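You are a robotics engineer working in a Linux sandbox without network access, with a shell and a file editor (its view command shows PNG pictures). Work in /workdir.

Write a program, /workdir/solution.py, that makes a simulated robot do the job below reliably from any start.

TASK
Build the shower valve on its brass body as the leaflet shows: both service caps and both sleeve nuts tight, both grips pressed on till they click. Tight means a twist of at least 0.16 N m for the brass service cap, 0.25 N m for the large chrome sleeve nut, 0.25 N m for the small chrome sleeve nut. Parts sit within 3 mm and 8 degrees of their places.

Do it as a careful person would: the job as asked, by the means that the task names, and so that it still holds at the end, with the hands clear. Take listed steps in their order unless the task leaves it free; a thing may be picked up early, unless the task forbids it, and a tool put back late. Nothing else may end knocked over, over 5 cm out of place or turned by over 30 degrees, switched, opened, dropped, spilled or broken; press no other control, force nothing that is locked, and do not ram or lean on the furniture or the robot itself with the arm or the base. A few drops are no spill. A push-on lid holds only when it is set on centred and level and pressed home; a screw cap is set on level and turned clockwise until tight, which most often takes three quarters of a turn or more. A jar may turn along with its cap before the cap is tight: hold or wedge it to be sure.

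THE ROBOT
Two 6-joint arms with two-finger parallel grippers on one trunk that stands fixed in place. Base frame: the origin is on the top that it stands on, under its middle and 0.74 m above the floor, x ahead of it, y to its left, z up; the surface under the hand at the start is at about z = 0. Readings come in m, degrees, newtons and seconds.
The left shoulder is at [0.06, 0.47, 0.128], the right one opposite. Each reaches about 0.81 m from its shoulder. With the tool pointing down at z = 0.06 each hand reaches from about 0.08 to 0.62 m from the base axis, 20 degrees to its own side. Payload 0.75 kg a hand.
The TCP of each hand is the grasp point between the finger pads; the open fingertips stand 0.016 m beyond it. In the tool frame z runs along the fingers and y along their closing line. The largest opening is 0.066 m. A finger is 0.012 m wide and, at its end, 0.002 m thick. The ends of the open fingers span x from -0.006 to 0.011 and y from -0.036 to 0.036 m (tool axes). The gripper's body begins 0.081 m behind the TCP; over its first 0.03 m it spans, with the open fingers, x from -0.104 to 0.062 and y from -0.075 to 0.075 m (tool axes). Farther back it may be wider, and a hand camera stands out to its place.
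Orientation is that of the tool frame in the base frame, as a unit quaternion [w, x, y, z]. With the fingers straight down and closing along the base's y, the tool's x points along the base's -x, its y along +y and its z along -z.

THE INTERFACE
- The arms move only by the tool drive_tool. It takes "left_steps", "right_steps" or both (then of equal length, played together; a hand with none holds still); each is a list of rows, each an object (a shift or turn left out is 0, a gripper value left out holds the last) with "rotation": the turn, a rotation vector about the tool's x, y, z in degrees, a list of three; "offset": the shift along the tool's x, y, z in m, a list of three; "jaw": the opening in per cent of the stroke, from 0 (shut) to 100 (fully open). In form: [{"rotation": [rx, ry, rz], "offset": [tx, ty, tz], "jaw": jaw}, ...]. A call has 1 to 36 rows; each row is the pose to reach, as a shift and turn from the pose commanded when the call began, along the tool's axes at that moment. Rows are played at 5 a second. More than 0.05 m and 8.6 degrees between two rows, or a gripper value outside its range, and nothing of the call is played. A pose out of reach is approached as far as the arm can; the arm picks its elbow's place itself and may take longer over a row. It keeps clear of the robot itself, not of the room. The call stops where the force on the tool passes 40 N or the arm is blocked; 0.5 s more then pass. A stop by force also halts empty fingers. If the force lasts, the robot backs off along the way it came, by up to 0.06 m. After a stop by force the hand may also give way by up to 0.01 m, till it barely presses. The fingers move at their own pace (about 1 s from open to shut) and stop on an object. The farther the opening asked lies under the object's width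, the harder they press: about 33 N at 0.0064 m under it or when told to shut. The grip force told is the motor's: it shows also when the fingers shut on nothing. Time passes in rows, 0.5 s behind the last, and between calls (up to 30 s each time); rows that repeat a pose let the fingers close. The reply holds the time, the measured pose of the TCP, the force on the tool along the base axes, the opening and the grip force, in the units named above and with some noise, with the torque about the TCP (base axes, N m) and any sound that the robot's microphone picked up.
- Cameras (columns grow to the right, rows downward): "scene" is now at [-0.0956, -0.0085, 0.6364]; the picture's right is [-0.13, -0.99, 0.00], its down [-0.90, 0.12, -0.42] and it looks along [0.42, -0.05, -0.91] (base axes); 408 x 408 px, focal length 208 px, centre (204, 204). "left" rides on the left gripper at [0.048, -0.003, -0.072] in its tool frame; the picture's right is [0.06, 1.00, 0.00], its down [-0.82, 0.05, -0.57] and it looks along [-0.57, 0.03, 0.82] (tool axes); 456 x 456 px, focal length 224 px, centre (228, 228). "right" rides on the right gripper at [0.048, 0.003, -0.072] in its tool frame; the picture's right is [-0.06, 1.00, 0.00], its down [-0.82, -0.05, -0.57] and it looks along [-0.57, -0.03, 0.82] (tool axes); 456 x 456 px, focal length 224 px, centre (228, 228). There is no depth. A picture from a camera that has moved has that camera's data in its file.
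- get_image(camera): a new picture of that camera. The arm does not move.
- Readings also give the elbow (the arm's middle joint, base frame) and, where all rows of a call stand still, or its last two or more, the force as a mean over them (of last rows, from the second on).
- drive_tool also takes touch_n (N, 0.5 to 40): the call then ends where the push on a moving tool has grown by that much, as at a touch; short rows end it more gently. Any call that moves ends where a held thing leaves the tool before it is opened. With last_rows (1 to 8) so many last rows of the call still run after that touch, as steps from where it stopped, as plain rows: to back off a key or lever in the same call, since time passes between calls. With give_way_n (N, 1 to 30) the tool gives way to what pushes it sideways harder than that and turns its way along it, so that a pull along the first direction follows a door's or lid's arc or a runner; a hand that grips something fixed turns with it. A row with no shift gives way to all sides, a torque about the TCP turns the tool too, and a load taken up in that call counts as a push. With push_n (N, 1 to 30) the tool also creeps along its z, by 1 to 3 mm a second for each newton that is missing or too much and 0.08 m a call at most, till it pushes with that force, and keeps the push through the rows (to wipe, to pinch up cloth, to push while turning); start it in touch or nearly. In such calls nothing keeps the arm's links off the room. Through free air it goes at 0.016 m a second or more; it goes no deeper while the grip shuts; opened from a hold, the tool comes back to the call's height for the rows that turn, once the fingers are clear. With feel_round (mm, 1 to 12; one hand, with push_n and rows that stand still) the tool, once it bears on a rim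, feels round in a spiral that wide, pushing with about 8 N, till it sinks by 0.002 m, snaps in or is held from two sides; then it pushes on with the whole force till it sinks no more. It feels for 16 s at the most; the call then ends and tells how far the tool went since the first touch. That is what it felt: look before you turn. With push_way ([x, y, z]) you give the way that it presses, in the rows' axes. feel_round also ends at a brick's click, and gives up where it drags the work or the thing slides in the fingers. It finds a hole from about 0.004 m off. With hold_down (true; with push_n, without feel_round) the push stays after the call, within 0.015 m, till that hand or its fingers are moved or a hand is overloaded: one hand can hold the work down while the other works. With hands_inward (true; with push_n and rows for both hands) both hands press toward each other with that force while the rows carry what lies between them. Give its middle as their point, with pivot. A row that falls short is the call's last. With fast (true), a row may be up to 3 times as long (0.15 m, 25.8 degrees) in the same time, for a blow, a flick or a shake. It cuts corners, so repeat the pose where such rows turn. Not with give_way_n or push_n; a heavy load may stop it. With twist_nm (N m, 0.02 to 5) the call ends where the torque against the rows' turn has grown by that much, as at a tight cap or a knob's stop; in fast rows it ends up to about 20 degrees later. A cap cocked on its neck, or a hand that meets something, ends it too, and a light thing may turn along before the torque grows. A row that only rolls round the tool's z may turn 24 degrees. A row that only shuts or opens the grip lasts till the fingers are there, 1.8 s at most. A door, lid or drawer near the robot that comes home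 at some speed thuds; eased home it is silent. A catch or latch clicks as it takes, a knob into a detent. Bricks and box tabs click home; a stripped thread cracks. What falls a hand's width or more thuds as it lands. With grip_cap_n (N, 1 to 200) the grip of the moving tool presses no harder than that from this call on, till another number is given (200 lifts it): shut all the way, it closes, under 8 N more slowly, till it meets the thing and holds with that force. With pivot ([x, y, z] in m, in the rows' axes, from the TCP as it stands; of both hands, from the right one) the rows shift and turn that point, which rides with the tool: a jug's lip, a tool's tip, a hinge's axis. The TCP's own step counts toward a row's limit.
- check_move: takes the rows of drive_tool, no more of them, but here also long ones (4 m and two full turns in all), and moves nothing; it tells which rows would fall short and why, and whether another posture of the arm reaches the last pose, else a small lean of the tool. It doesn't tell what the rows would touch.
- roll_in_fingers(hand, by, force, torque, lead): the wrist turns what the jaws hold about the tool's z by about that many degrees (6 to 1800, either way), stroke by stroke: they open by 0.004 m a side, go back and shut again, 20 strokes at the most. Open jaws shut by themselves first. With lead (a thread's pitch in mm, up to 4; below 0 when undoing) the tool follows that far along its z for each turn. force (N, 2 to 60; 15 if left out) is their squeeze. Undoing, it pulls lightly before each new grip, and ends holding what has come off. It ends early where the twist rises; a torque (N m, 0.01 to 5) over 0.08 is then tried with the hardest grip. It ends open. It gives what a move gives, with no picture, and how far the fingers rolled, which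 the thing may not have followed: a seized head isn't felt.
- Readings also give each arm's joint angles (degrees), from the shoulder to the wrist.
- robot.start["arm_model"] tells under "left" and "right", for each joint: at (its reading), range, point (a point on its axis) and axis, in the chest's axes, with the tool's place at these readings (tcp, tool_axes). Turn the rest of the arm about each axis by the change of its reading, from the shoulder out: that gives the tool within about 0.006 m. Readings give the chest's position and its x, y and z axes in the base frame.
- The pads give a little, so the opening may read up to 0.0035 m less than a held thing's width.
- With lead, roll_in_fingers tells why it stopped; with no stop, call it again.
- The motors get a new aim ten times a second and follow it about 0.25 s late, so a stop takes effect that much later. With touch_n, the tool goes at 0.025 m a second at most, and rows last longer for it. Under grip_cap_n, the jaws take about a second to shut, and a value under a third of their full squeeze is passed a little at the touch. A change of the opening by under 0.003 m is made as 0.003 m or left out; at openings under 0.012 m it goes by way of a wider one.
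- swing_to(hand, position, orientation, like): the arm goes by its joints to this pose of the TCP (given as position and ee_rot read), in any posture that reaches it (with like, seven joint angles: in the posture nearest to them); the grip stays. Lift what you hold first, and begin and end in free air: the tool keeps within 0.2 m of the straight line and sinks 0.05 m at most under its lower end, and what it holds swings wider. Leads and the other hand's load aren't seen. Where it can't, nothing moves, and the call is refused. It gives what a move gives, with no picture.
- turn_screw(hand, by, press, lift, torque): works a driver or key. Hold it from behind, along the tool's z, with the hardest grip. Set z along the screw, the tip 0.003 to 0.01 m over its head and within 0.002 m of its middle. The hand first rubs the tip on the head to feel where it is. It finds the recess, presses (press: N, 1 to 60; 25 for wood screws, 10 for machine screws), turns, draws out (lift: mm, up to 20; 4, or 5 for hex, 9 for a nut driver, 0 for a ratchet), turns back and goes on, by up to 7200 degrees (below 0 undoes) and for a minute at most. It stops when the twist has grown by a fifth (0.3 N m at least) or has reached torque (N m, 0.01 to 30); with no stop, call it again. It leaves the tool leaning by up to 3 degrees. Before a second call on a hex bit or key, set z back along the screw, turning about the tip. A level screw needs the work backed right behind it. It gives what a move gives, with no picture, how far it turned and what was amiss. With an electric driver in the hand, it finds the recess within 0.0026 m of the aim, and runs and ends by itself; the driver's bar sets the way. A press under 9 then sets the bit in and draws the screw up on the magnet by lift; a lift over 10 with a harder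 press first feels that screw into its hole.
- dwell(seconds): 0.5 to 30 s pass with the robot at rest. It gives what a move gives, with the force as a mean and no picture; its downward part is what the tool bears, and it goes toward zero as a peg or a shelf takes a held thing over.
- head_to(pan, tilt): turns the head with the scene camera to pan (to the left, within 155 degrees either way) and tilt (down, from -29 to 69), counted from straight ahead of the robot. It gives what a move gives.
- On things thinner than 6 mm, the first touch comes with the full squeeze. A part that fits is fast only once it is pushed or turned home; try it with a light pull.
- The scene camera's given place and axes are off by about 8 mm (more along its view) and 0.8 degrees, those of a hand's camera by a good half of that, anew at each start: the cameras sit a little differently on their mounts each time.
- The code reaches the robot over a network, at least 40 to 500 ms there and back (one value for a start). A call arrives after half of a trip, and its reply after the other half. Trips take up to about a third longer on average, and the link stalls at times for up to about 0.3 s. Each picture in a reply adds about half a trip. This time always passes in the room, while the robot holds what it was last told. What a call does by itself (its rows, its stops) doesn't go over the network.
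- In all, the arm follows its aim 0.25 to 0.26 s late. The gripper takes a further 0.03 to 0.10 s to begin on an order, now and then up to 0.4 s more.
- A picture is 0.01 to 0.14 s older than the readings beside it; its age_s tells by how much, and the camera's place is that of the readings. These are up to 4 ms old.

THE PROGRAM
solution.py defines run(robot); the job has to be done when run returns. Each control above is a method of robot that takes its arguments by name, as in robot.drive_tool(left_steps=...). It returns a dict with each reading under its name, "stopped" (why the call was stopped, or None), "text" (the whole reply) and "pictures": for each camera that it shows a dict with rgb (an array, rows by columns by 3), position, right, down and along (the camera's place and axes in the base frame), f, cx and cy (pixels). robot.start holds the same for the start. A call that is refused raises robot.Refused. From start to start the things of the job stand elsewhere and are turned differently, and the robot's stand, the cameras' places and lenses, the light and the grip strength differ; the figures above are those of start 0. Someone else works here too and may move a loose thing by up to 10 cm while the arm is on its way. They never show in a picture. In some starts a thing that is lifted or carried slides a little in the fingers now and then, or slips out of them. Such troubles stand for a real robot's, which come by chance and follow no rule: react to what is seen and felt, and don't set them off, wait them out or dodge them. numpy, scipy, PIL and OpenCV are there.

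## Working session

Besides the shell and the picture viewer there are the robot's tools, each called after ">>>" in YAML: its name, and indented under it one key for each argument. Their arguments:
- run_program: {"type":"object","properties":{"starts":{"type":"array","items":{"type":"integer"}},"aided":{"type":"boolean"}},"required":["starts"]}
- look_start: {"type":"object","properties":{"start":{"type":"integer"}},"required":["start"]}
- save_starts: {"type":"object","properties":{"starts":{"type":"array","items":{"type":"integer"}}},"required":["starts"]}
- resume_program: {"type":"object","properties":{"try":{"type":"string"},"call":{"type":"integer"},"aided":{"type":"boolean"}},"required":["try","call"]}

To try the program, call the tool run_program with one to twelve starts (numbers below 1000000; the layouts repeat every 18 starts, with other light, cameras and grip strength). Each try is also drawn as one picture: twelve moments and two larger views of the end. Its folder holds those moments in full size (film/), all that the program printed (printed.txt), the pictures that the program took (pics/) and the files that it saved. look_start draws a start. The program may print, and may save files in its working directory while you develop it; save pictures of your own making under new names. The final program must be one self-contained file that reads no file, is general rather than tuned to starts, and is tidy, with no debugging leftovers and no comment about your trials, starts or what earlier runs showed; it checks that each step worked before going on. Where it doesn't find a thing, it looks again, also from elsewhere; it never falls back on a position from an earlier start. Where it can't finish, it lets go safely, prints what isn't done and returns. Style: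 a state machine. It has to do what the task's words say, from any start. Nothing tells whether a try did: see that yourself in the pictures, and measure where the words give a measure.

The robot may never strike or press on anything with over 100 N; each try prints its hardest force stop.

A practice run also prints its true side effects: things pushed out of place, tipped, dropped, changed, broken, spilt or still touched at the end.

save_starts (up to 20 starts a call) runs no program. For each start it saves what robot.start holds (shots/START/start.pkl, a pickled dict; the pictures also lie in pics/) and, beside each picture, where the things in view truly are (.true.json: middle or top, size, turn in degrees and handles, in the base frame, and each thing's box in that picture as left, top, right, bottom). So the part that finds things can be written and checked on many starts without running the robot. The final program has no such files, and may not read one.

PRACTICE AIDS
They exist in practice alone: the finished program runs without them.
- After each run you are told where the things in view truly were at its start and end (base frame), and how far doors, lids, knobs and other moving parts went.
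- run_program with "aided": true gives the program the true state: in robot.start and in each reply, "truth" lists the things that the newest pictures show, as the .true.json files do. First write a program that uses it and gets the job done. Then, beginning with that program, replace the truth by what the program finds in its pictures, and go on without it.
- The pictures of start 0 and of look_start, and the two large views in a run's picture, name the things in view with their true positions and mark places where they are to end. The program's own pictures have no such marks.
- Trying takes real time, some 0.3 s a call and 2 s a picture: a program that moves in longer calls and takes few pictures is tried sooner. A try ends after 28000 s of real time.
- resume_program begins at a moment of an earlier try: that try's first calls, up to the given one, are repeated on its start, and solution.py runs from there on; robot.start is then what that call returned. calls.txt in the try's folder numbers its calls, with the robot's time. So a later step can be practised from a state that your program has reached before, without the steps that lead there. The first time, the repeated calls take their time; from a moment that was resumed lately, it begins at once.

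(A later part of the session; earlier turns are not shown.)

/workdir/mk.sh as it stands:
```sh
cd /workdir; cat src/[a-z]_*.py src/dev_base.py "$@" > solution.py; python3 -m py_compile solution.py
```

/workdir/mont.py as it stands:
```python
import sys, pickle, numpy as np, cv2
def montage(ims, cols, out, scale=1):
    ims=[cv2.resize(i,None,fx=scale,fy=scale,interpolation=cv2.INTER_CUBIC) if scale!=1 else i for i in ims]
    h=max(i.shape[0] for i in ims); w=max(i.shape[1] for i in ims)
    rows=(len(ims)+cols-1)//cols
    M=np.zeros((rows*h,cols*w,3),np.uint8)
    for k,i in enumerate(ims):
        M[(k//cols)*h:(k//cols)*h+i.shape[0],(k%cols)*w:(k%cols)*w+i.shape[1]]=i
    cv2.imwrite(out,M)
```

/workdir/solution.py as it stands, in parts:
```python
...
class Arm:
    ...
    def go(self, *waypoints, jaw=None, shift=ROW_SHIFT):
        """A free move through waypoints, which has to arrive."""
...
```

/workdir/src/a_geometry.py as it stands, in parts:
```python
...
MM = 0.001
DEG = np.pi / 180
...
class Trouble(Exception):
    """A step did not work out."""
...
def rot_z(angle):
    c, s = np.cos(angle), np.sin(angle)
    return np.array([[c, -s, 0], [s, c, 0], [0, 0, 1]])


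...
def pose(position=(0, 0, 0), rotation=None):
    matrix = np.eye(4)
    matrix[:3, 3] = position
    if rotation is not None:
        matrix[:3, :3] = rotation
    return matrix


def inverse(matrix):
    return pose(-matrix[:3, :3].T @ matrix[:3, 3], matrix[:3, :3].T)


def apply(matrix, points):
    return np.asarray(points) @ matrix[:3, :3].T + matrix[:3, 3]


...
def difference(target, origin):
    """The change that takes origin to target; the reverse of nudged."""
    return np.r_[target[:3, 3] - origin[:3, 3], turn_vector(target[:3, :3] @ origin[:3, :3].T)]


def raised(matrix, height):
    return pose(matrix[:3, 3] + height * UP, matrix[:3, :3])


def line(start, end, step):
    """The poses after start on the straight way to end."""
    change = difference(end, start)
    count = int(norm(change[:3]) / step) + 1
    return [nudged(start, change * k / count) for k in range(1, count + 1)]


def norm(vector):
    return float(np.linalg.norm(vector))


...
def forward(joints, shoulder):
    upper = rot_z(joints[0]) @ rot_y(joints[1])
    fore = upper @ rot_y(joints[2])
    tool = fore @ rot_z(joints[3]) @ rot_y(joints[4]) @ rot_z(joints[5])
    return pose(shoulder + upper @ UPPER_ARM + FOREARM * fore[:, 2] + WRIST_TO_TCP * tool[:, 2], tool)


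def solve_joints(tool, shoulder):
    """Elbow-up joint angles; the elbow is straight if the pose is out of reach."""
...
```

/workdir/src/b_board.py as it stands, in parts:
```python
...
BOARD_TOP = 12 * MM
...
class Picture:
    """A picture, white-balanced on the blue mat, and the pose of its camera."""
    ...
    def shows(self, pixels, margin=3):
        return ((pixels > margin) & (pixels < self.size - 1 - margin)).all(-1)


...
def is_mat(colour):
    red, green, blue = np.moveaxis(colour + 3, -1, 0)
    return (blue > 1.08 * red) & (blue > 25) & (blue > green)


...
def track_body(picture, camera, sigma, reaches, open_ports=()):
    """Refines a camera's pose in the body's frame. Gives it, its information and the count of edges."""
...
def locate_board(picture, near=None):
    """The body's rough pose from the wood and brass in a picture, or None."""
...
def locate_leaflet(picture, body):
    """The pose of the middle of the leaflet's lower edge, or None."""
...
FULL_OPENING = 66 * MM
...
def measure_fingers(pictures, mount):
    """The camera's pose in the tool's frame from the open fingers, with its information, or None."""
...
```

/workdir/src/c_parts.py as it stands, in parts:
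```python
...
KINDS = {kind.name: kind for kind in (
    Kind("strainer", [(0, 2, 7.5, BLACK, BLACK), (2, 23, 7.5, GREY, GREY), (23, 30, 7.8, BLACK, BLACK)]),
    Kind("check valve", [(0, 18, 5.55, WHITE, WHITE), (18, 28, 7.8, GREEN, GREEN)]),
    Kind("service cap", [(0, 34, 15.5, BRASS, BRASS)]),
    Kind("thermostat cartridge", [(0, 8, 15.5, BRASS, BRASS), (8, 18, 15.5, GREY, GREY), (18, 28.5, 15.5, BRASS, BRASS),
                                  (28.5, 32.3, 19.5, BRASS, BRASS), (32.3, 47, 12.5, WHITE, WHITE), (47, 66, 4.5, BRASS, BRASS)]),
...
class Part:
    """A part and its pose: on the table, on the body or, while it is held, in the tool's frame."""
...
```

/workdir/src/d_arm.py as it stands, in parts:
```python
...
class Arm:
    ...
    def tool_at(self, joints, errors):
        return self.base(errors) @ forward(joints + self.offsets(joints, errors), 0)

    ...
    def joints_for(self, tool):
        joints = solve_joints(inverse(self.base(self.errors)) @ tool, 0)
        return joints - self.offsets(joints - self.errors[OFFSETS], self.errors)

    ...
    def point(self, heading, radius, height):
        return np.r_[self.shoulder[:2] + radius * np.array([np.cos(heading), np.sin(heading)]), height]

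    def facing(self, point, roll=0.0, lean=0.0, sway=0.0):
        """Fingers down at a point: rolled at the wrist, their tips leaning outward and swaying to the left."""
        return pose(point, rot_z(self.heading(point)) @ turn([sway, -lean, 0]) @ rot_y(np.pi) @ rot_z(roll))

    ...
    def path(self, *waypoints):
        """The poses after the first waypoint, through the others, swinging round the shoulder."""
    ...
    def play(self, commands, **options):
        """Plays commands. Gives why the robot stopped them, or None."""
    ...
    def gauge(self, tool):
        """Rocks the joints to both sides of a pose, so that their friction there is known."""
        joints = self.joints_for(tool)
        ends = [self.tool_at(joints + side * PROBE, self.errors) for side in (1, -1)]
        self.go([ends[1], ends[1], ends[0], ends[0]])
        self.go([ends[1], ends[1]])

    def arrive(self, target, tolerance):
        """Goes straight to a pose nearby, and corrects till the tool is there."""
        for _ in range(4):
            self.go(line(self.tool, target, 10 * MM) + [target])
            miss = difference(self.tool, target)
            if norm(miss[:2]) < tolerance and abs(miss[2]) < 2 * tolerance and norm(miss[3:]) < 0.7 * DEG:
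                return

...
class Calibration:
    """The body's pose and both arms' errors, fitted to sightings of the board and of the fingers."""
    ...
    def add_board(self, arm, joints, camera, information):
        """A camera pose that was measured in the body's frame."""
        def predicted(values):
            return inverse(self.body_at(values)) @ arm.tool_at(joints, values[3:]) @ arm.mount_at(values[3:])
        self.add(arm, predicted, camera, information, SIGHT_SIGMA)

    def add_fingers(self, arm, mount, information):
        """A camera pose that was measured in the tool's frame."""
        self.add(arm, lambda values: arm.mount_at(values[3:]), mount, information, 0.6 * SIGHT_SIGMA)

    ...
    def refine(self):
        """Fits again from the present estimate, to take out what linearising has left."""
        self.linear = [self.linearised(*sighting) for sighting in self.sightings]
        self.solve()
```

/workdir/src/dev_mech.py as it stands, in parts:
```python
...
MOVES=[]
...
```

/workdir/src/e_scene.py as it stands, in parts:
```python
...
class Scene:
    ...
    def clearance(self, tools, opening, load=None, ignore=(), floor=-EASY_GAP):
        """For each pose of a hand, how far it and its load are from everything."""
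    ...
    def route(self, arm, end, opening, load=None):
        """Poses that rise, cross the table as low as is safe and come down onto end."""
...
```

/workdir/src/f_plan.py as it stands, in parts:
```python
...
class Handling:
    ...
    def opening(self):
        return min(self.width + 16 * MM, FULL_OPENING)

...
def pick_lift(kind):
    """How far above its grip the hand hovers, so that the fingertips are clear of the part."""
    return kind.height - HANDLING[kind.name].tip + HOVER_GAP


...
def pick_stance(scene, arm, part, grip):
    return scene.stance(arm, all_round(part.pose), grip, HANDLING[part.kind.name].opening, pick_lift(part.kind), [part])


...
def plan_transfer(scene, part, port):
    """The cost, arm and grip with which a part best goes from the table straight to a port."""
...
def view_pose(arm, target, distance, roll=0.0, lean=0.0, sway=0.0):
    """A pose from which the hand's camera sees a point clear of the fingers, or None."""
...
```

```bash
cd /workdir; cat > src/g_cell.py <<'E'


# --------------------------------------------------------------------------
# The robot at its table: travelling, looking and keeping the scene up to date.
# --------------------------------------------------------------------------

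# Distance from the board in m; roll, lean and sway in degrees, mirrored for the right arm.
BOARD_VIEWS = ((0.30, 0, 10, 0), (0.23, -60, 0, 8), (0.36, -100, 0, 30), (0.25, -20, -8, -12),
               (0.36, 90, 0, -30), (0.23, 115, 10, 8), (0.36, 0, 42, 0))
# Heading toward the other arm in degrees, radius from the shoulder in m, lean in degrees.
TABLE_VIEWS = ((85, 0.36, -5), (58, 0.5, 10), (42, 0.34, -5), (25, 0.46, 5), (0, 0.38, 0), (5, 0.17, -18), (65, 0.17, -18))
HEAD_VIEWS = ((0, 62), (-15, 55), (15, 55), (0, 45))
VIEW_DISTANCE = 0.3


class Cell:
    def __init__(self, robot):
        self.robot = robot
        self.arms = [Arm(robot, "left"), Arm(robot, "right")]
        self.scene = Scene(self.arms)
        self.calibration = None
        self.active = None

    @staticmethod
    def parking(arm):
        return arm.facing(arm.point(-arm.sign * 5 * DEG, 0.25, 0.22))

    def park(self):
        arm = self.active
        if arm is not None:
            arm.go(self.scene.route(arm, self.parking(arm), arm.jaw))
        self.active = None

    def travel(self, arm, end, load=None, jaw=FULL_OPENING):
        """Takes a hand to a pose, after the other has made room. An empty hand takes the given opening."""
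        if self.active is not arm:
            self.park()
        self.active = arm
        if load is None:
            arm.jaw = jaw
        arm.go(self.scene.route(arm, end, arm.opening if load else max(jaw, arm.opening), load))

    def visit(self, arm, tool):
        """Takes an empty hand to a pose for a look, if that is clear."""
        if tool is None or self.scene.clearance([tool], FULL_OPENING, floor=TALLEST_LOOSE)[0] < 2 * EASY_GAP:
            return False
        self.travel(arm, tool)
        return True

    def find_body(self):
        """Clears the view of the head's camera and finds the board and the leaflet roughly."""
        for arm in self.arms:
            arm.go(arm.path(arm.tool, self.parking(arm)))
        for pan, tilt in HEAD_VIEWS:
            self.robot.head_to(pan=pan, tilt=tilt)
            picture = Picture(self.robot.get_image(camera="scene")["pictures"]["scene"])
            body = locate_board(picture)
            leaflet = None if body is None else locate_leaflet(picture, body)
            if leaflet is not None:
                self.scene.body, self.scene.leaflet = body, leaflet
                self.calibration = Calibration(self.arms, body)
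                return
        raise Trouble("the valve body and the leaflet were not found")

    def sight_board(self, arm, picture, body, sigma, reaches):
        """Measures the camera's pose on the board's edges and adds it to the calibration."""
        open_ports = [name for name, stack in self.scene.stacks.items() if not stack]
        camera, information, count = track_body(picture, inverse(body) @ picture.camera, sigma, reaches, open_ports)
        if count >= 40:
            self.calibration.add_board(arm, picture.joints, camera, information)
            self.scene.body = self.calibration.body
            picture.camera = self.scene.body @ camera
        return count >= 40

    def calibrate(self, arm):
        """Looks at the board from several sides. Gives the pictures."""
        pictures, sighted = [], 0
        for distance, roll, lean, sway in BOARD_VIEWS:
            middle = apply(self.scene.body, [0.03, 0, BOARD_TOP])
            if self.visit(arm, view_pose(arm, middle, distance, *np.array([arm.sign * roll, lean, arm.sign * sway]) * DEG)):
                picture = arm.look()
                pictures.append(picture)
                body = locate_board(picture, self.scene.body) if sighted < 2 else self.scene.body
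                if body is not None:
                    sighted += self.sight_board(arm, picture, body, [0.02] * 3 + [4 * DEG] * 3, (25, 15, 8, 4, 3, 2))
                fingers = measure_fingers(pictures, arm.nominal_mount) if len(pictures) == 3 else None
                if fingers:
                    self.calibration.add_fingers(arm, *fingers)
        if sighted < 4:
            raise Trouble(f"the {arm.side} camera did not find the board")
        self.calibration.refine()
        return pictures

    def sweep(self, arm, swing=0.0):
        """Looks over an arm's side of the table, picture by picture."""
        for heading, radius, lean in TABLE_VIEWS:
            target = arm.point(-arm.sign * (heading * DEG + swing), radius, 0)
            if self.visit(arm, view_pose(arm, target, VIEW_DISTANCE, lean=lean * DEG)):
                yield self.look(arm)

    def look(self, arm):
        """A picture of a hand's camera, whose pose is corrected on the board where that shows."""
        picture = arm.look()
        self.sight_board(arm, picture, self.scene.body, [2 * MM] * 3 + [0.4 * DEG] * 3, (5, 3, 2))
        return picture
E
cat > src/dev_base.py <<'E'

import pickle, time, io, os
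np.set_printoptions(precision=2,suppress=True,linewidth=200)
LOG=[]; MOVES=[]
G=globals()
class P(pickle.Pickler):
    def persistent_id(self,o):
        if o is G.get('ROBOT'): return 'ROBOT'
        if isinstance(o,type) and G.get(o.__name__) is o and o.__module__==__name__: return 'class:'+o.__name__
        for table in ('KINDS','PORTS'):
            for k,v in G.get(table,{}).items():
                if v is o: return table+':'+k
        if callable(o) and getattr(o,'__name__','')=='<lambda>': return 'none:'
class U(pickle.Unpickler):
    def persistent_load(self,p):
        if p=='ROBOT': return G.get('ROBOT')
        a,b=p.split(':'); return None if a=='none' else G[b] if a=='class' else G[a][b]
def dump(o,path):
    with open(path,'wb') as f: P(f).dump(o)
def load(path):
    with open(path,'rb') as f: return U(f).load()
def small(pic):
    return dict({k:v for k,v in pic.__dict__.items() if k in('level','tint','size','focal','centre','camera','joints','opening','mount')},rgb=np.clip(pic.rgb,0,255).round().astype(np.uint8))
def big(d):
    p=Picture.__new__(Picture); p.__dict__.update(d); p.rgb=d['rgb'].astype(np.float32)
    if 'level' not in d: p.level=float(np.median(p.rgb[is_mat(p.rgb)][:,2]))
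    return p
def keep(arm,pic,tag,**kw):
    LOG.append(dict(side=arm.side,tag=tag,pic=small(pic),truth=getattr(pic,'truth',None),t=getattr(pic,'t',None),**kw))
NAME={"mesh strainer":"strainer","green check valve":"check valve","brass service cap":"service cap","large chrome sleeve nut":"large nut","small chrome sleeve nut":"small nut","red stop ring":"stop ring"}
def kind_of(t): return KINDS.get(NAME.get(t['name'],t['name']))
class Spy:
    def __init__(s,r): s.r=r; s.start=r.start; s.Refused=r.Refused; s.truth=r.start.get('truth'); s.t=r.start.get('time_s',0); s.n=0
    def __getattr__(s,n):
        def f(**k):
            a=getattr(s.r,n)(**k); s.n+=1
            if a.get('truth'): s.truth=a['truth']
            s.t=a.get('time_s',s.t)
            return a
        return f
_look=Arm.look
def look(self):
    p=_look(self); p.truth=ROBOT.truth; p.t=ROBOT.t; return p
Arm.look=look
_follow=Arm.follow
def follow(self,poses,force=0.0,**o):
    r=_follow(self,poses,force,**o); a=self.reply
    MOVES.append(dict(side=self.side,goal=self.joints_for(poses[-1]),cmd=solve_joints(self.command,self.shoulder),q=self.joints,way=self.way,push=np.ravel(force)[-1],F=a.get(self.side+'_mean force',a[self.side+'_force']),T=a[self.side+'_torque'],stopped=r,t=a['time_s'],opts=o,n=len(poses),tool=self.tool,opening=self.opening))
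    if r: print('STOP',ROBOT.t,r)
    return r
Arm.follow=follow
E
cat > src/dev_data.py <<'E'
def run(robot):
    G['ROBOT']=Spy(robot); t0=time.process_time()
    cell=Cell(ROBOT); sc=cell.scene; seen=[]
    try:
        cell.find_body(); pics=[]
        for arm in cell.arms:
            pics+=[(arm,p,'cal') for p in cell.calibrate(arm)]
            pics+=[(arm,p,'sweep') for p in cell.sweep(arm)]
        cell.calibration.refine(); sc.body=cell.calibration.body
        for arm,p,tag in pics:
            p.mount=arm.mount; p.camera=arm.tool_at(p.joints,arm.errors)@p.mount; keep(arm,p,tag)
            for t in p.truth or []:
                if not any(u['name']==t['name'] and norm(np.array(u['centre'])-t['centre'])<0.005 for u in seen): seen.append(t)
        print('sightings',len(cell.calibration.sightings),'t',ROBOT.t,'cpu',round(time.process_time()-t0))
        for t in seen:
            k=kind_of(t); c=np.array(t['centre'])*[1,1,0]
            if k: sc.loose.append(Part(k,pose(c)))
            elif 'holder' in t['name']: sc.holder=pose(c,rot_z(t['yaw']*DEG))
            elif 'leaflet' in t['name']: print('leaflet',(apply(inverse(sc.leaflet),c)-[0.097,0,0])[:2]/MM)
        todo=list(sc.loose); out=[]
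        for name,port in LEAFLET_STEPS:
            c=[p for p in todo if p.kind.name==name]
            if not c: print('missing',name); continue
            (cost,arm,grip),part=min([(plan_transfer(sc,p,port),p) for p in c],key=lambda x:x[0][0]); todo.remove(part)
            if arm is None: continue
            tool=raised(pick_stance(sc,arm,part,grip)[1],pick_lift(part.kind))
            try:
                cell.travel(arm,tool); m0=difference(arm.tool,tool)[:3]; arm.gauge(tool); n=ROBOT.n; arm.arrive(tool,0.4*MM); m1=difference(arm.tool,tool)[:3]
                n=ROBOT.n-n; p=cell.look(arm); keep(arm,p,'hover',kind=name,part=part.pose)
                out.append(f'{norm(m0)/MM:.0f}>{norm(m1)/MM:.1f}({n})')
            except Trouble as e: print(name,e)
        print(*out); cell.park()
    finally:
        dump(dict(log=LOG,body=sc.body,leaflet=sc.leaflet,moves=MOVES,seen=seen,errors=[a.errors for a in cell.arms]),'log.pkl')
E
sed -i '/^NAME=/d;/^def kind_of/d' lib.py; sh mk.sh src/dev_data.py
```

```text
(no output)
```

>>> run_program:
  starts: [4,6]
  aided: true

```text
start 4: the program ran to its end; ended at 273 s after 160 calls; force stops 0; side effects: none; picture: runs/018_start4/film.png
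truly, at the start (base frame, m): mesh strainer middle [0.506, 0.209, 0.015], turned -163.0 degrees; green check valve middle [0.238, 0.087, 0.014], turned 47.0 degrees; mesh strainer middle [0.51, 0.01, 0.015], turned 142.0 degrees; green check valve middle [0.336, 0.326, 0.014], turned 170.0 degrees; thermostat cartridge middle [0.155, -0.346, 0.033], turned 174.0 degrees; flow cartridge middle [0.327, -0.093, 0.029], turned -62.0 degrees; red stop ring middle [0.583, 0.343, 0.005], turned -2.0 degrees; brass service cap middle [0.132, 0.143, 0.017], turned 37.0 degrees; brass service cap middle [0.463, 0.199, 0.017], turned -173.0 degrees; large chrome sleeve nut middle [0.31, -0.174, 0.011], turned -45.0 degrees; temperature grip middle [0.415, -0.116, 0.014], turned -126.0 degrees; small chrome sleeve nut middle [0.487, -0.301, 0.011], turned -112.0 degrees; flow grip middle [0.092, 0.003, 0.014], turned -29.0 degrees; check valve holder middle [0.27, 0.27, 0.007], turned -90.0 degrees; leaflet middle [0.659, 0.018, 0.133], turned -90.0 degrees
truly, at the end (base frame, m): thermostat cartridge middle [0.155, -0.346, 0.033], turned 174.0 degrees; flow cartridge middle [0.327, -0.093, 0.029], turned -62.0 degrees; red stop ring middle [0.583, 0.343, 0.005], turned -2.0 degrees; brass service cap middle [0.132, 0.143, 0.017], turned 37.0 degrees; brass service cap middle [0.463, 0.199, 0.017], turned -173.0 degrees; large chrome sleeve nut middle [0.31, -0.174, 0.011], turned -45.0 degrees; temperature grip middle [0.415, -0.116, 0.014], turned -126.0 degrees; small chrome sleeve nut middle [0.487, -0.301, 0.011], turned -112.0 degrees; flow grip middle [0.092, 0.003, 0.014], turned -29.0 degrees; check valve holder middle [0.27, 0.27, 0.007], turned -90.0 degrees
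sightings 24 t 100.5 cpu 2
leaflet [-20.  10.]
strainer the left hand did not arrive
1>3.2(4) 4>2.0(4) 4>0.2(2) 2>0.5(4) 5>0.8(4) 8>1.9(4) 4>1.7(4) 3>2.4(4) 3>1.0(4) 3>1.1(4) 10>1.8(4) 4>1.8(4)

start 6: the program ran to its end; ended at 263 s after 166 calls; force stops 0; side effects: none; picture: runs/018_start6/film.png
truly, at the start (base frame, m): mesh strainer middle [0.391, 0.271, 0.015], turned 72.0 degrees; mesh strainer middle [0.189, 0.211, 0.015], turned -117.0 degrees; green check valve middle [0.331, 0.247, 0.014], turned 176.0 degrees; thermostat cartridge middle [0.229, -0.215, 0.033], turned -171.0 degrees; flow cartridge middle [0.387, -0.134, 0.029], turned 175.0 degrees; red stop ring middle [0.344, -0.073, 0.005], turned -111.0 degrees; brass service cap middle [0.28, 0.42, 0.017], turned 12.0 degrees; brass service cap middle [0.478, 0.458, 0.017], turned -36.0 degrees; large chrome sleeve nut middle [0.358, -0.342, 0.011], turned 121.0 degrees; temperature grip middle [0.391, -0.211, 0.014], turned -45.0 degrees; small chrome sleeve nut middle [0.044, -0.096, 0.011], turned -51.0 degrees; flow grip middle [0.203, -0.368, 0.014], turned 88.0 degrees; leaflet middle [0.582, 0.059, 0.133], turned -89.0 degrees; check valve holder middle [0.22, 0.32, 0.007], turned -90.0 degrees
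truly, at the end (base frame, m): mesh strainer middle [0.349, 0.319, 0.015], turned 71.0 degrees; mesh strainer middle [0.189, 0.211, 0.015], turned -117.0 degrees; thermostat cartridge middle [0.229, -0.215, 0.033], turned -171.0 degrees; flow cartridge middle [0.387, -0.134, 0.029], turned 175.0 degrees; red stop ring middle [0.344, -0.073, 0.005], turned -111.0 degrees; brass service cap middle [0.28, 0.42, 0.017], turned 12.0 degrees; brass service cap middle [0.478, 0.458, 0.017], turned -36.0 degrees; large chrome sleeve nut middle [0.358, -0.342, 0.011], turned 121.0 degrees; temperature grip middle [0.391, -0.211, 0.014], turned -45.0 degrees; small chrome sleeve nut middle [0.044, -0.096, 0.011], turned -51.0 degrees; flow grip middle [0.203, -0.368, 0.014], turned 88.0 degrees; check valve holder middle [0.22, 0.32, 0.007], turned -90.0 degrees
sightings 23 t 97.7 cpu 2
leaflet [-13.   7.]
8>1.6(4) 3>0.5(2) 1>2.4(4) 2>1.6(4) 1>0.7(4) 3>1.2(4) 5>1.6(4) 4>1.0(4) 4>1.5(4) 5>6.9(4) 9>4.2(4) 4>1.0(4) 2>0.6(4)
```

```bash
cd /workdir; cat > t8.py <<'E'
exec(open('/workdir/lib.py').read())
d=load(sys.argv[1]+'/log.pkl'); a,b=int(sys.argv[2]),int(sys.argv[3])
for i,m in list(enumerate(d['moves']))[a:b]:
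    print(i,m['side'][0],f"{m['t']:.0f} n{m['n']}",'q',(m['goal']/DEG).round(0)[[1,2,4]],'way',''.join('+' if w>0 else '-' for w in m['way']),'lead',(m['cmd']-m['goal'])/DEG,'miss',(m['q']-m['goal'])/DEG,'lag',(m['cmd']-m['q'])/DEG)
E
python3 t8.py runs/018_start4 30 56; python3 t8.py runs/018_start6 92 106
```

```text
30 r 104 n12 q [-21. 113.  85.] way --++-- lead [ 0.49 -0.3  -0.12  0.25  0.25 -0.17] miss [-0.04 -0.29  0.67  1.36 -0.03 -0.8 ] lag [ 0.53 -0.01 -0.79 -1.11  0.28  0.63]
31 l 108 n17 q [37. 67. 76.] way +++--- lead [ 0.29  0.11  0.42  0.31 -0.22  0.21] miss [-0.01 -0.27  0.25  0.29 -0.18 -0.08] lag [ 0.3   0.37  0.16  0.02 -0.04  0.29]
32 l 110 n5 q [38. 67. 76.] way ++-+++ lead [ 0.3   0.37 -0.94  0.4   0.24  0.08] miss [-0.01  0.22 -0.36  0.51 -0.11 -0.29] lag [ 0.3   0.16 -0.58 -0.12  0.35  0.37]
33 l 111 n3 q [37. 67. 76.] way --+--- lead [ 0.27 -1.77  0.16  0.02 -0.04  0.29] miss [ 0.25 -0.11 -0.55  0.05  0.25  0.32] lag [ 0.02 -1.66  0.72 -0.03 -0.29 -0.03]
34 l 113 n3 q [37. 67. 76.] way -++++- lead [ 0.02  0.16  0.72 -0.12  0.35 -0.03] miss [-0.    0.25 -0.18 -0.14  1.07 -0.06] lag [ 0.02 -0.09  0.89  0.02 -0.72  0.03]
35 l 114 n3 q [37. 67. 76.] way --++-+ lead [ 0.02 -1.67  0.89  0.02 -0.29  0.37] miss [ 0.    0.12  0.03 -0.13  0.47  0.28] lag [ 0.02 -1.78  0.86  0.16 -0.76  0.1 ]
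36 l 115 n3 q [37. 67. 76.] way ---+-- lead [ 0.02 -1.78 -0.58  0.16 -0.76  0.03] miss [-0.06 -0.01 -0.65  0.28 -0.05  0.24] lag [ 0.08 -1.77  0.07 -0.12 -0.71 -0.21]
37 l 116 n3 q [37. 67. 76.] way +++-+- lead [ 0.3  -0.09  0.86 -0.03 -0.72 -0.21] miss [ 0.23  0.03 -0.32 -0.09 -0.22  0.03] lag [ 0.07 -0.11  1.18  0.05 -0.5  -0.24]
38 l 120 n12 q [60. 24. 79.] way ++--++ lead [ 0.07 -0.15  0.05  0.05 -0.5   0.1 ] miss [-0.27  1.65 -4.29  0.32  1.65 -0.05] lag [ 0.34 -1.8   4.34 -0.27 -2.15  0.14]
39 l 124 n17 q [  1. 123.  55.] way ++++-- lead [ 0.07 -0.02  1.19 -0.12 -0.71 -0.24] miss [ 0.54 -0.05  0.56 -0.2  -0.24  0.12] lag [-0.47  0.03  0.63  0.08 -0.47 -0.36]
40 l 126 n5 q [  2. 123.  56.] way ++-+++ lead [-0.47  0.03  0.11  0.08 -0.5   0.1 ] miss [ 0.32  0.06  0.63 -0.1  -0.65  0.85] lag [-0.79 -0.04 -0.52  0.18  0.14 -0.75]
41 l 127 n3 q [  1. 124.  55.] way --+-+- lead [ 0.08 -1.04  0.63  0.05  0.14 -0.36] miss [0.64 0.22 0.27 0.27 0.01 0.22] lag [-0.56 -1.26  0.37 -0.22  0.14 -0.58]
42 l 128 n3 q [  1. 123.  55.] way -+-+++ lead [-0.56 -0.04 -0.53  0.18  0.14 -0.75] miss [ 0.41 -0.09 -0.01 -0.09  0.05  0.06] lag [-0.97  0.05 -0.51  0.27  0.09 -0.81]
43 l 130 n3 q [  1. 123.  55.] way -+++-- lead [-0.97  0.05  0.37  0.27 -0.47 -0.58] miss [-0.15 -0.12  0.08  0.18 -0.29 -0.08] lag [-0.83  0.17  0.28  0.09 -0.17 -0.5 ]
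44 l 131 n3 q [  1. 123.  55.] way ++--++ lead [-0.79  0.17 -0.51 -0.22  0.09 -0.81] miss [-0.19  0.2  -0.02 -0.35  0.06  0.18] lag [-0.6  -0.03 -0.49  0.13  0.03 -1.  ]
45 l 132 n3 q [  1. 123.  55.] way +-++-- lead [-0.6  -1.27  0.28  0.09 -0.17 -0.5 ] miss [-0.19 -0.15 -0.03 -0.22  0.1   0.  ] lag [-0.41 -1.12  0.32  0.32 -0.28 -0.51]
46 l 136 n14 q [20. 97. 63.] way ++++-- lead [-0.41 -0.08  0.31  0.32 -0.28 -0.51] miss [-0.16 -0.94  1.19  0.45 -0.54 -0.54] lag [-0.24  0.86 -0.88 -0.13  0.27  0.04]
47 l 138 n5 q [20. 97. 64.] way ++-+++ lead [-0.24  0.86 -0.51 -0.13  0.03 -1.  ] miss [ 0.01  0.35  0.66  0.04 -0.37 -1.  ] lag [-0.26  0.51 -1.16 -0.17  0.39 -0.  ]
48 l 139 n3 q [19. 97. 63.] way --+--+ lead [-0.83 -1.51 -0.88  0.13  0.27 -0.  ] miss [-0.64 -0.78 -0.08  0.54  0.32  0.02] lag [-0.19 -0.74 -0.8  -0.41 -0.05 -0.02]
49 l 140 n3 q [20. 97. 63.] way ++---+ lead [-0.26  0.51 -1.16 -0.41 -0.05 -0.02] miss [-0.   -0.1   0.2  -0.18 -0.24  0.14] lag [-0.25  0.6  -1.37 -0.22  0.19 -0.16]
50 l 142 n3 q [20. 97. 63.] way ++-++- lead [-0.25  0.6  -1.37 -0.17  0.39  0.04] miss [-0.01  0.07 -0.09 -0.    0.19  0.18] lag [-0.24  0.54 -1.27 -0.17  0.2  -0.14]
51 l 145 n13 q [  5. 117.  58.] way -+++-+ lead [-0.19  0.58 -0.79 -0.17  0.19 -0.16] miss [ 0.13  0.21 -0.03  0.26 -0.38 -0.23] lag [-0.31  0.36 -0.76 -0.43  0.57  0.07]
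52 l 147 n5 q [  6. 117.  58.] way ++-+++ lead [-0.24  0.36 -1.26 -0.43  0.2   0.07] miss [-0.22  0.09  0.14 -0.03 -0.42 -0.16] lag [-0.02  0.27 -1.4  -0.4   0.62  0.23]
53 l 148 n3 q [  5. 118.  57.] way --+--- lead [-0.31 -0.43 -0.76 -0.22  0.57 -0.14] miss [0.03 0.35 0.01 0.38 0.07 0.12] lag [-0.34 -0.78 -0.77 -0.6   0.5  -0.26]
54 l 150 n3 q [  5. 117.  58.] way +---++ lead [-0.02 -0.78 -1.4  -0.6   0.62  0.23] miss [ 0.39 -0.12 -0.03 -0.32  0.26  0.62] lag [-0.41 -0.66 -1.38 -0.29  0.36 -0.39]
55 l 151 n3 q [  5. 117.  58.] way -+++-- lead [-0.34  0.27 -0.77 -0.4   0.5  -0.26] miss [-0.17 -0.07 -0.02  0.07  0.22 -0.24] lag [-0.17  0.34 -0.75 -0.47  0.28 -0.02]
92 r 200 n3 q [ -0. 127.  46.] way ---++- lead [-0.06 -0.57 -0.35 -0.62  0.19  0.55] miss [-0.23  0.06 -0.17 -0.08  0.3   0.2 ] lag [ 0.17 -0.63 -0.18 -0.54 -0.11  0.35]
93 r 203 n10 q [-20. 112.  89.] way --+-++ lead [ 0.17 -0.33  0.19 -1.04 -0.11  1.09] miss [-0.43 -0.38  0.29 -0.14 -0.28  0.38] lag [ 0.59  0.05 -0.1  -0.91  0.17  0.72]
94 l 210 n33 q [ 61.  24. 103.] way ++--+- lead [-0.02  0.07 -0.65  0.81  0.04 -0.44] miss [-0.19  1.04 -2.82  1.57  1.48 -0.52] lag [ 0.17 -0.97  2.17 -0.76 -1.44  0.08]
95 l 212 n5 q [ 61.  24. 103.] way ++-+++ lead [ 0.17 -0.97  1.44  1.02 -1.44 -0.23] miss [ 0.23 -0.36  1.15  1.67 -1.11 -0.51] lag [-0.06 -0.61  0.29 -0.65 -0.33  0.28]
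96 l 213 n3 q [ 60.  25. 103.] way ----+- lead [-0.68 -1.39  0.29 -0.76 -0.33  0.08] miss [-0.78 -0.05 -0.76  0.32  0.53  0.02] lag [ 0.09 -1.34  1.05 -1.08 -0.86  0.06]
97 l 214 n4 q [ 61.  24. 103.] way +++--+ lead [-0.06 -0.61  0.03 -1.08 -0.14  0.28] miss [-0.07 -0.23  0.85 -0.31 -0.52  0.39] lag [ 0.01 -0.38 -0.82 -0.77  0.38 -0.1 ]
98 l 216 n3 q [ 61.  24. 103.] way ++-++- lead [ 0.01 -0.38  1.05 -0.65 -0.86  0.06] miss [-0.07  0.14  2.23  0.08 -1.71  0.15] lag [ 0.08 -0.52 -1.18 -0.73  0.85 -0.09]
99 l 217 n4 q [ 61.  24. 103.] way +---+- lead [ 0.08 -1.34 -1.18 -0.77  0.85 -0.09] miss [-0.05 -0.47 -2.59  0.    1.89 -0.16] lag [ 0.13 -0.87  1.41 -0.77 -1.04  0.07]
100 l 218 n4 q [ 61.  24. 103.] way +++--+ lead [ 0.13 -0.52 -0.82 -0.77  0.38 -0.1 ] miss [-0.   -0.15 -1.06 -0.09  0.66 -0.22] lag [ 0.13 -0.38  0.24 -0.68 -0.27  0.12]
101 l 222 n15 q [56. 35. 82.] way ++++-- lead [ 0.13 -0.38  0.23 -0.73 -0.27  0.07] miss [ 0.11 -0.68 -0.16 -0.43 -0.42 -0.04] lag [ 0.02  0.31  0.39 -0.29  0.14  0.11]
102 l 224 n5 q [57. 35. 82.] way ++-+++ lead [ 0.02  0.31  1.4  -0.29 -1.04  0.12] miss [-0.17  0.85  0.24 -0.41 -0.64 -0.43] lag [ 0.19 -0.55  1.15  0.12 -0.4   0.54]
103 l 225 n3 q [56. 35. 81.] way --+-+- lead [ 0.09 -0.87  0.39 -0.68 -0.4   0.11] miss [ 0.11  1.18 -0.24 -0.04 -0.15  0.07] lag [-0.01 -2.04  0.63 -0.64 -0.25  0.04]
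104 l 226 n3 q [56. 35. 82.] way +--+++ lead [ 0.19 -2.04  1.15  0.12 -0.25  0.54] miss [ 0.13  0.31 -0.34  0.08  0.66  0.29] lag [ 0.07 -2.36  1.5   0.04 -0.91  0.26]
105 l 228 n3 q [56. 35. 82.] way --+--- lead [-0.01 -2.36  0.63 -0.64  0.14  0.04] miss [ 0.07 -0.19 -0.82 -0.17  1.19 -0.22] lag [-0.09 -2.17  1.45 -0.47 -1.05  0.26]
```

```bash
cd /workdir; cat > src/dev_run.py <<'E'
def run(robot):
    G['ROBOT']=Spy(robot)
    L=Arm(ROBOT,'left'); out=[]
    def step(q,d,n=3):
        L.play([forward(q+d*DEG,L.shoulder)]*n); out.append((q,d,(L.joints-q)/DEG,np.array(L.reply['left_joint angles']),L.reply.get('left_mean force'),L.reply['left_torque'])); return out[-1][2]
    q=L.joints.copy()
    print('start',step(q,np.zeros(6)),step(q,np.zeros(6),10))
    tool=L.from_terms if 0 else L.facing(L.point(-10*DEG,0.5,0.1))
    L.play([forward(solve_joints(t,L.shoulder),L.shoulder) for t in L.path(L.tool,raised(tool,0.1),tool)]); q=solve_joints(tool,L.shoulder)
    for j in range(6):
        for v in list(np.arange(0,2.01,0.25))+list(np.arange(2,-2.01,-0.25))+list(np.arange(-2,0.01,0.25)): step(q,np.eye(6)[j]*v)
    for j in (1,2,4):
        for v in (2,-2,1,-1,1.5,-1.5,0.5,-0.5,2,-2,0): step(q,np.eye(6)[j]*v)
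    pickle.dump(out,open('out.pkl','wb'))
E
sh mk.sh src/dev_run.py
```

```text
(no output)
```

>>> run_program:
  starts: [4]
  aided: true

```text
start 4: the program ran to its end; ended at 309 s after 246 calls; force stops 0; side effects: none; picture: runs/019_start4/film.png
truly, at the start (base frame, m): mesh strainer middle [0.506, 0.209, 0.015], turned -163.0 degrees; green check valve middle [0.238, 0.087, 0.014], turned 47.0 degrees; mesh strainer middle [0.51, 0.01, 0.015], turned 142.0 degrees; green check valve middle [0.336, 0.326, 0.014], turned 170.0 degrees; thermostat cartridge middle [0.155, -0.346, 0.033], turned 174.0 degrees; flow cartridge middle [0.327, -0.093, 0.029], turned -62.0 degrees; red stop ring middle [0.583, 0.343, 0.005], turned -2.0 degrees; brass service cap middle [0.132, 0.143, 0.017], turned 37.0 degrees; brass service cap middle [0.463, 0.199, 0.017], turned -173.0 degrees; large chrome sleeve nut middle [0.31, -0.174, 0.011], turned -45.0 degrees; temperature grip middle [0.415, -0.116, 0.014], turned -126.0 degrees; small chrome sleeve nut middle [0.487, -0.301, 0.011], turned -112.0 degrees; flow grip middle [0.092, 0.003, 0.014], turned -29.0 degrees; check valve holder middle [0.27, 0.27, 0.007], turned -90.0 degrees; leaflet middle [0.659, 0.018, 0.133], turned -90.0 degrees
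truly, at the end (base frame, m): mesh strainer middle [0.506, 0.209, 0.015], turned -163.0 degrees; green check valve middle [0.238, 0.087, 0.014], turned 47.0 degrees; mesh strainer middle [0.51, 0.01, 0.015], turned 142.0 degrees; green check valve middle [0.336, 0.326, 0.014], turned 170.0 degrees; thermostat cartridge middle [0.155, -0.346, 0.033], turned 174.0 degrees; flow cartridge middle [0.327, -0.093, 0.029], turned -62.0 degrees; red stop ring middle [0.583, 0.343, 0.005], turned -2.0 degrees; brass service cap middle [0.132, 0.143, 0.017], turned 37.0 degrees; brass service cap middle [0.463, 0.199, 0.017], turned -173.0 degrees; large chrome sleeve nut middle [0.31, -0.174, 0.011], turned -45.0 degrees; temperature grip middle [0.415, -0.116, 0.014], turned -126.0 degrees; small chrome sleeve nut middle [0.487, -0.301, 0.011], turned -112.0 degrees; flow grip middle [0.092, 0.003, 0.014], turned -29.0 degrees; check valve holder middle [0.27, 0.27, 0.007], turned -90.0 degrees; leaflet middle [0.659, 0.018, 0.133], turned -90.0 degrees
start [ 0.02 -0.01  0.03  0.   -0.02  0.02] [ 0.02 -0.01  0.03  0.   -0.02  0.02]
```

```bash
cd /workdir; cat > plot.py <<'E'
import numpy as np,cv2
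COLS=[(0,0,255),(0,160,0),(255,0,0),(0,160,200),(200,0,200),(120,120,0),(0,0,0)]
def plot(series,size=(1500,300),ylim=None,title='',scatter=False,xlim=None):
    W,H=size; im=np.full((H,W,3),255,np.uint8)
    xs=np.concatenate([np.asarray(s[0],float) for s in series]); ys=np.concatenate([np.asarray(s[1],float) for s in series])
    x0,x1=xlim or (xs.min(),xs.max()); y0,y1=ylim or (ys.min(),ys.max())
    P=lambda x,y:np.c_[30+(np.asarray(x,float)-x0)/(x1-x0+1e-12)*(W-40),H-15-(np.asarray(y,float)-y0)/(y1-y0+1e-12)*(H-25)].round().astype(np.int32)
    def ticks(a,b):
        st=10**np.floor(np.log10((b-a+1e-12)/2)); st*=(2 if (b-a)/st>10 else 1); return np.arange(np.ceil(a/st)*st,b+1e-9,st)
    for y in ticks(y0,y1): p=P([x0,x1],[y,y]); cv2.line(im,tuple(p[0]),tuple(p[1]),(215,215,215)); cv2.putText(im,f'{y:.3g}',(0,int(p[0,1])+4),0,0.35,(0,0,0))
    for x in ticks(x0,x1): p=P([x,x],[y0,y1]); cv2.line(im,tuple(p[0]),tuple(p[1]),(215,215,215)); cv2.putText(im,f'{x:.3g}',(int(p[0,0])-8,H-3),0,0.35,(0,0,0))
    for i,s in enumerate(series):
        p=P(s[0],s[1]); c=COLS[(s[2] if len(s)>2 else i)%7]
        if scatter:
            for q in p: cv2.circle(im,tuple(q),2,c,-1)
        else: cv2.polylines(im,[p],False,c,1,cv2.LINE_AA)
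    cv2.putText(im,title,(35,14),0,0.45,(0,0,0)); return im
E
cat > t9.py <<'E'
import pickle,sys,glob
from plot import *
r=sorted(glob.glob('runs/*_start4'))[-1]; print(r,open(r+'/printed.txt').read())
o=pickle.load(open(r+'/out.pkl','rb'))[2:]
d=np.array([e[1] for e in o]); q=np.array([e[2] for e in o]); x=np.arange(len(o))
cv2.imwrite('v/a.png',np.vstack([plot([(x,d[:,j],6),(x,q[:,j],0)],(1500,170),(-2.5,2.5),f'a{j}') for j in range(6)]))
E
python3 t9.py
```

```text
runs/019_start4 start [ 0.02 -0.01  0.03  0.   -0.02  0.02] [ 0.02 -0.01  0.03  0.   -0.02  0.02]
```

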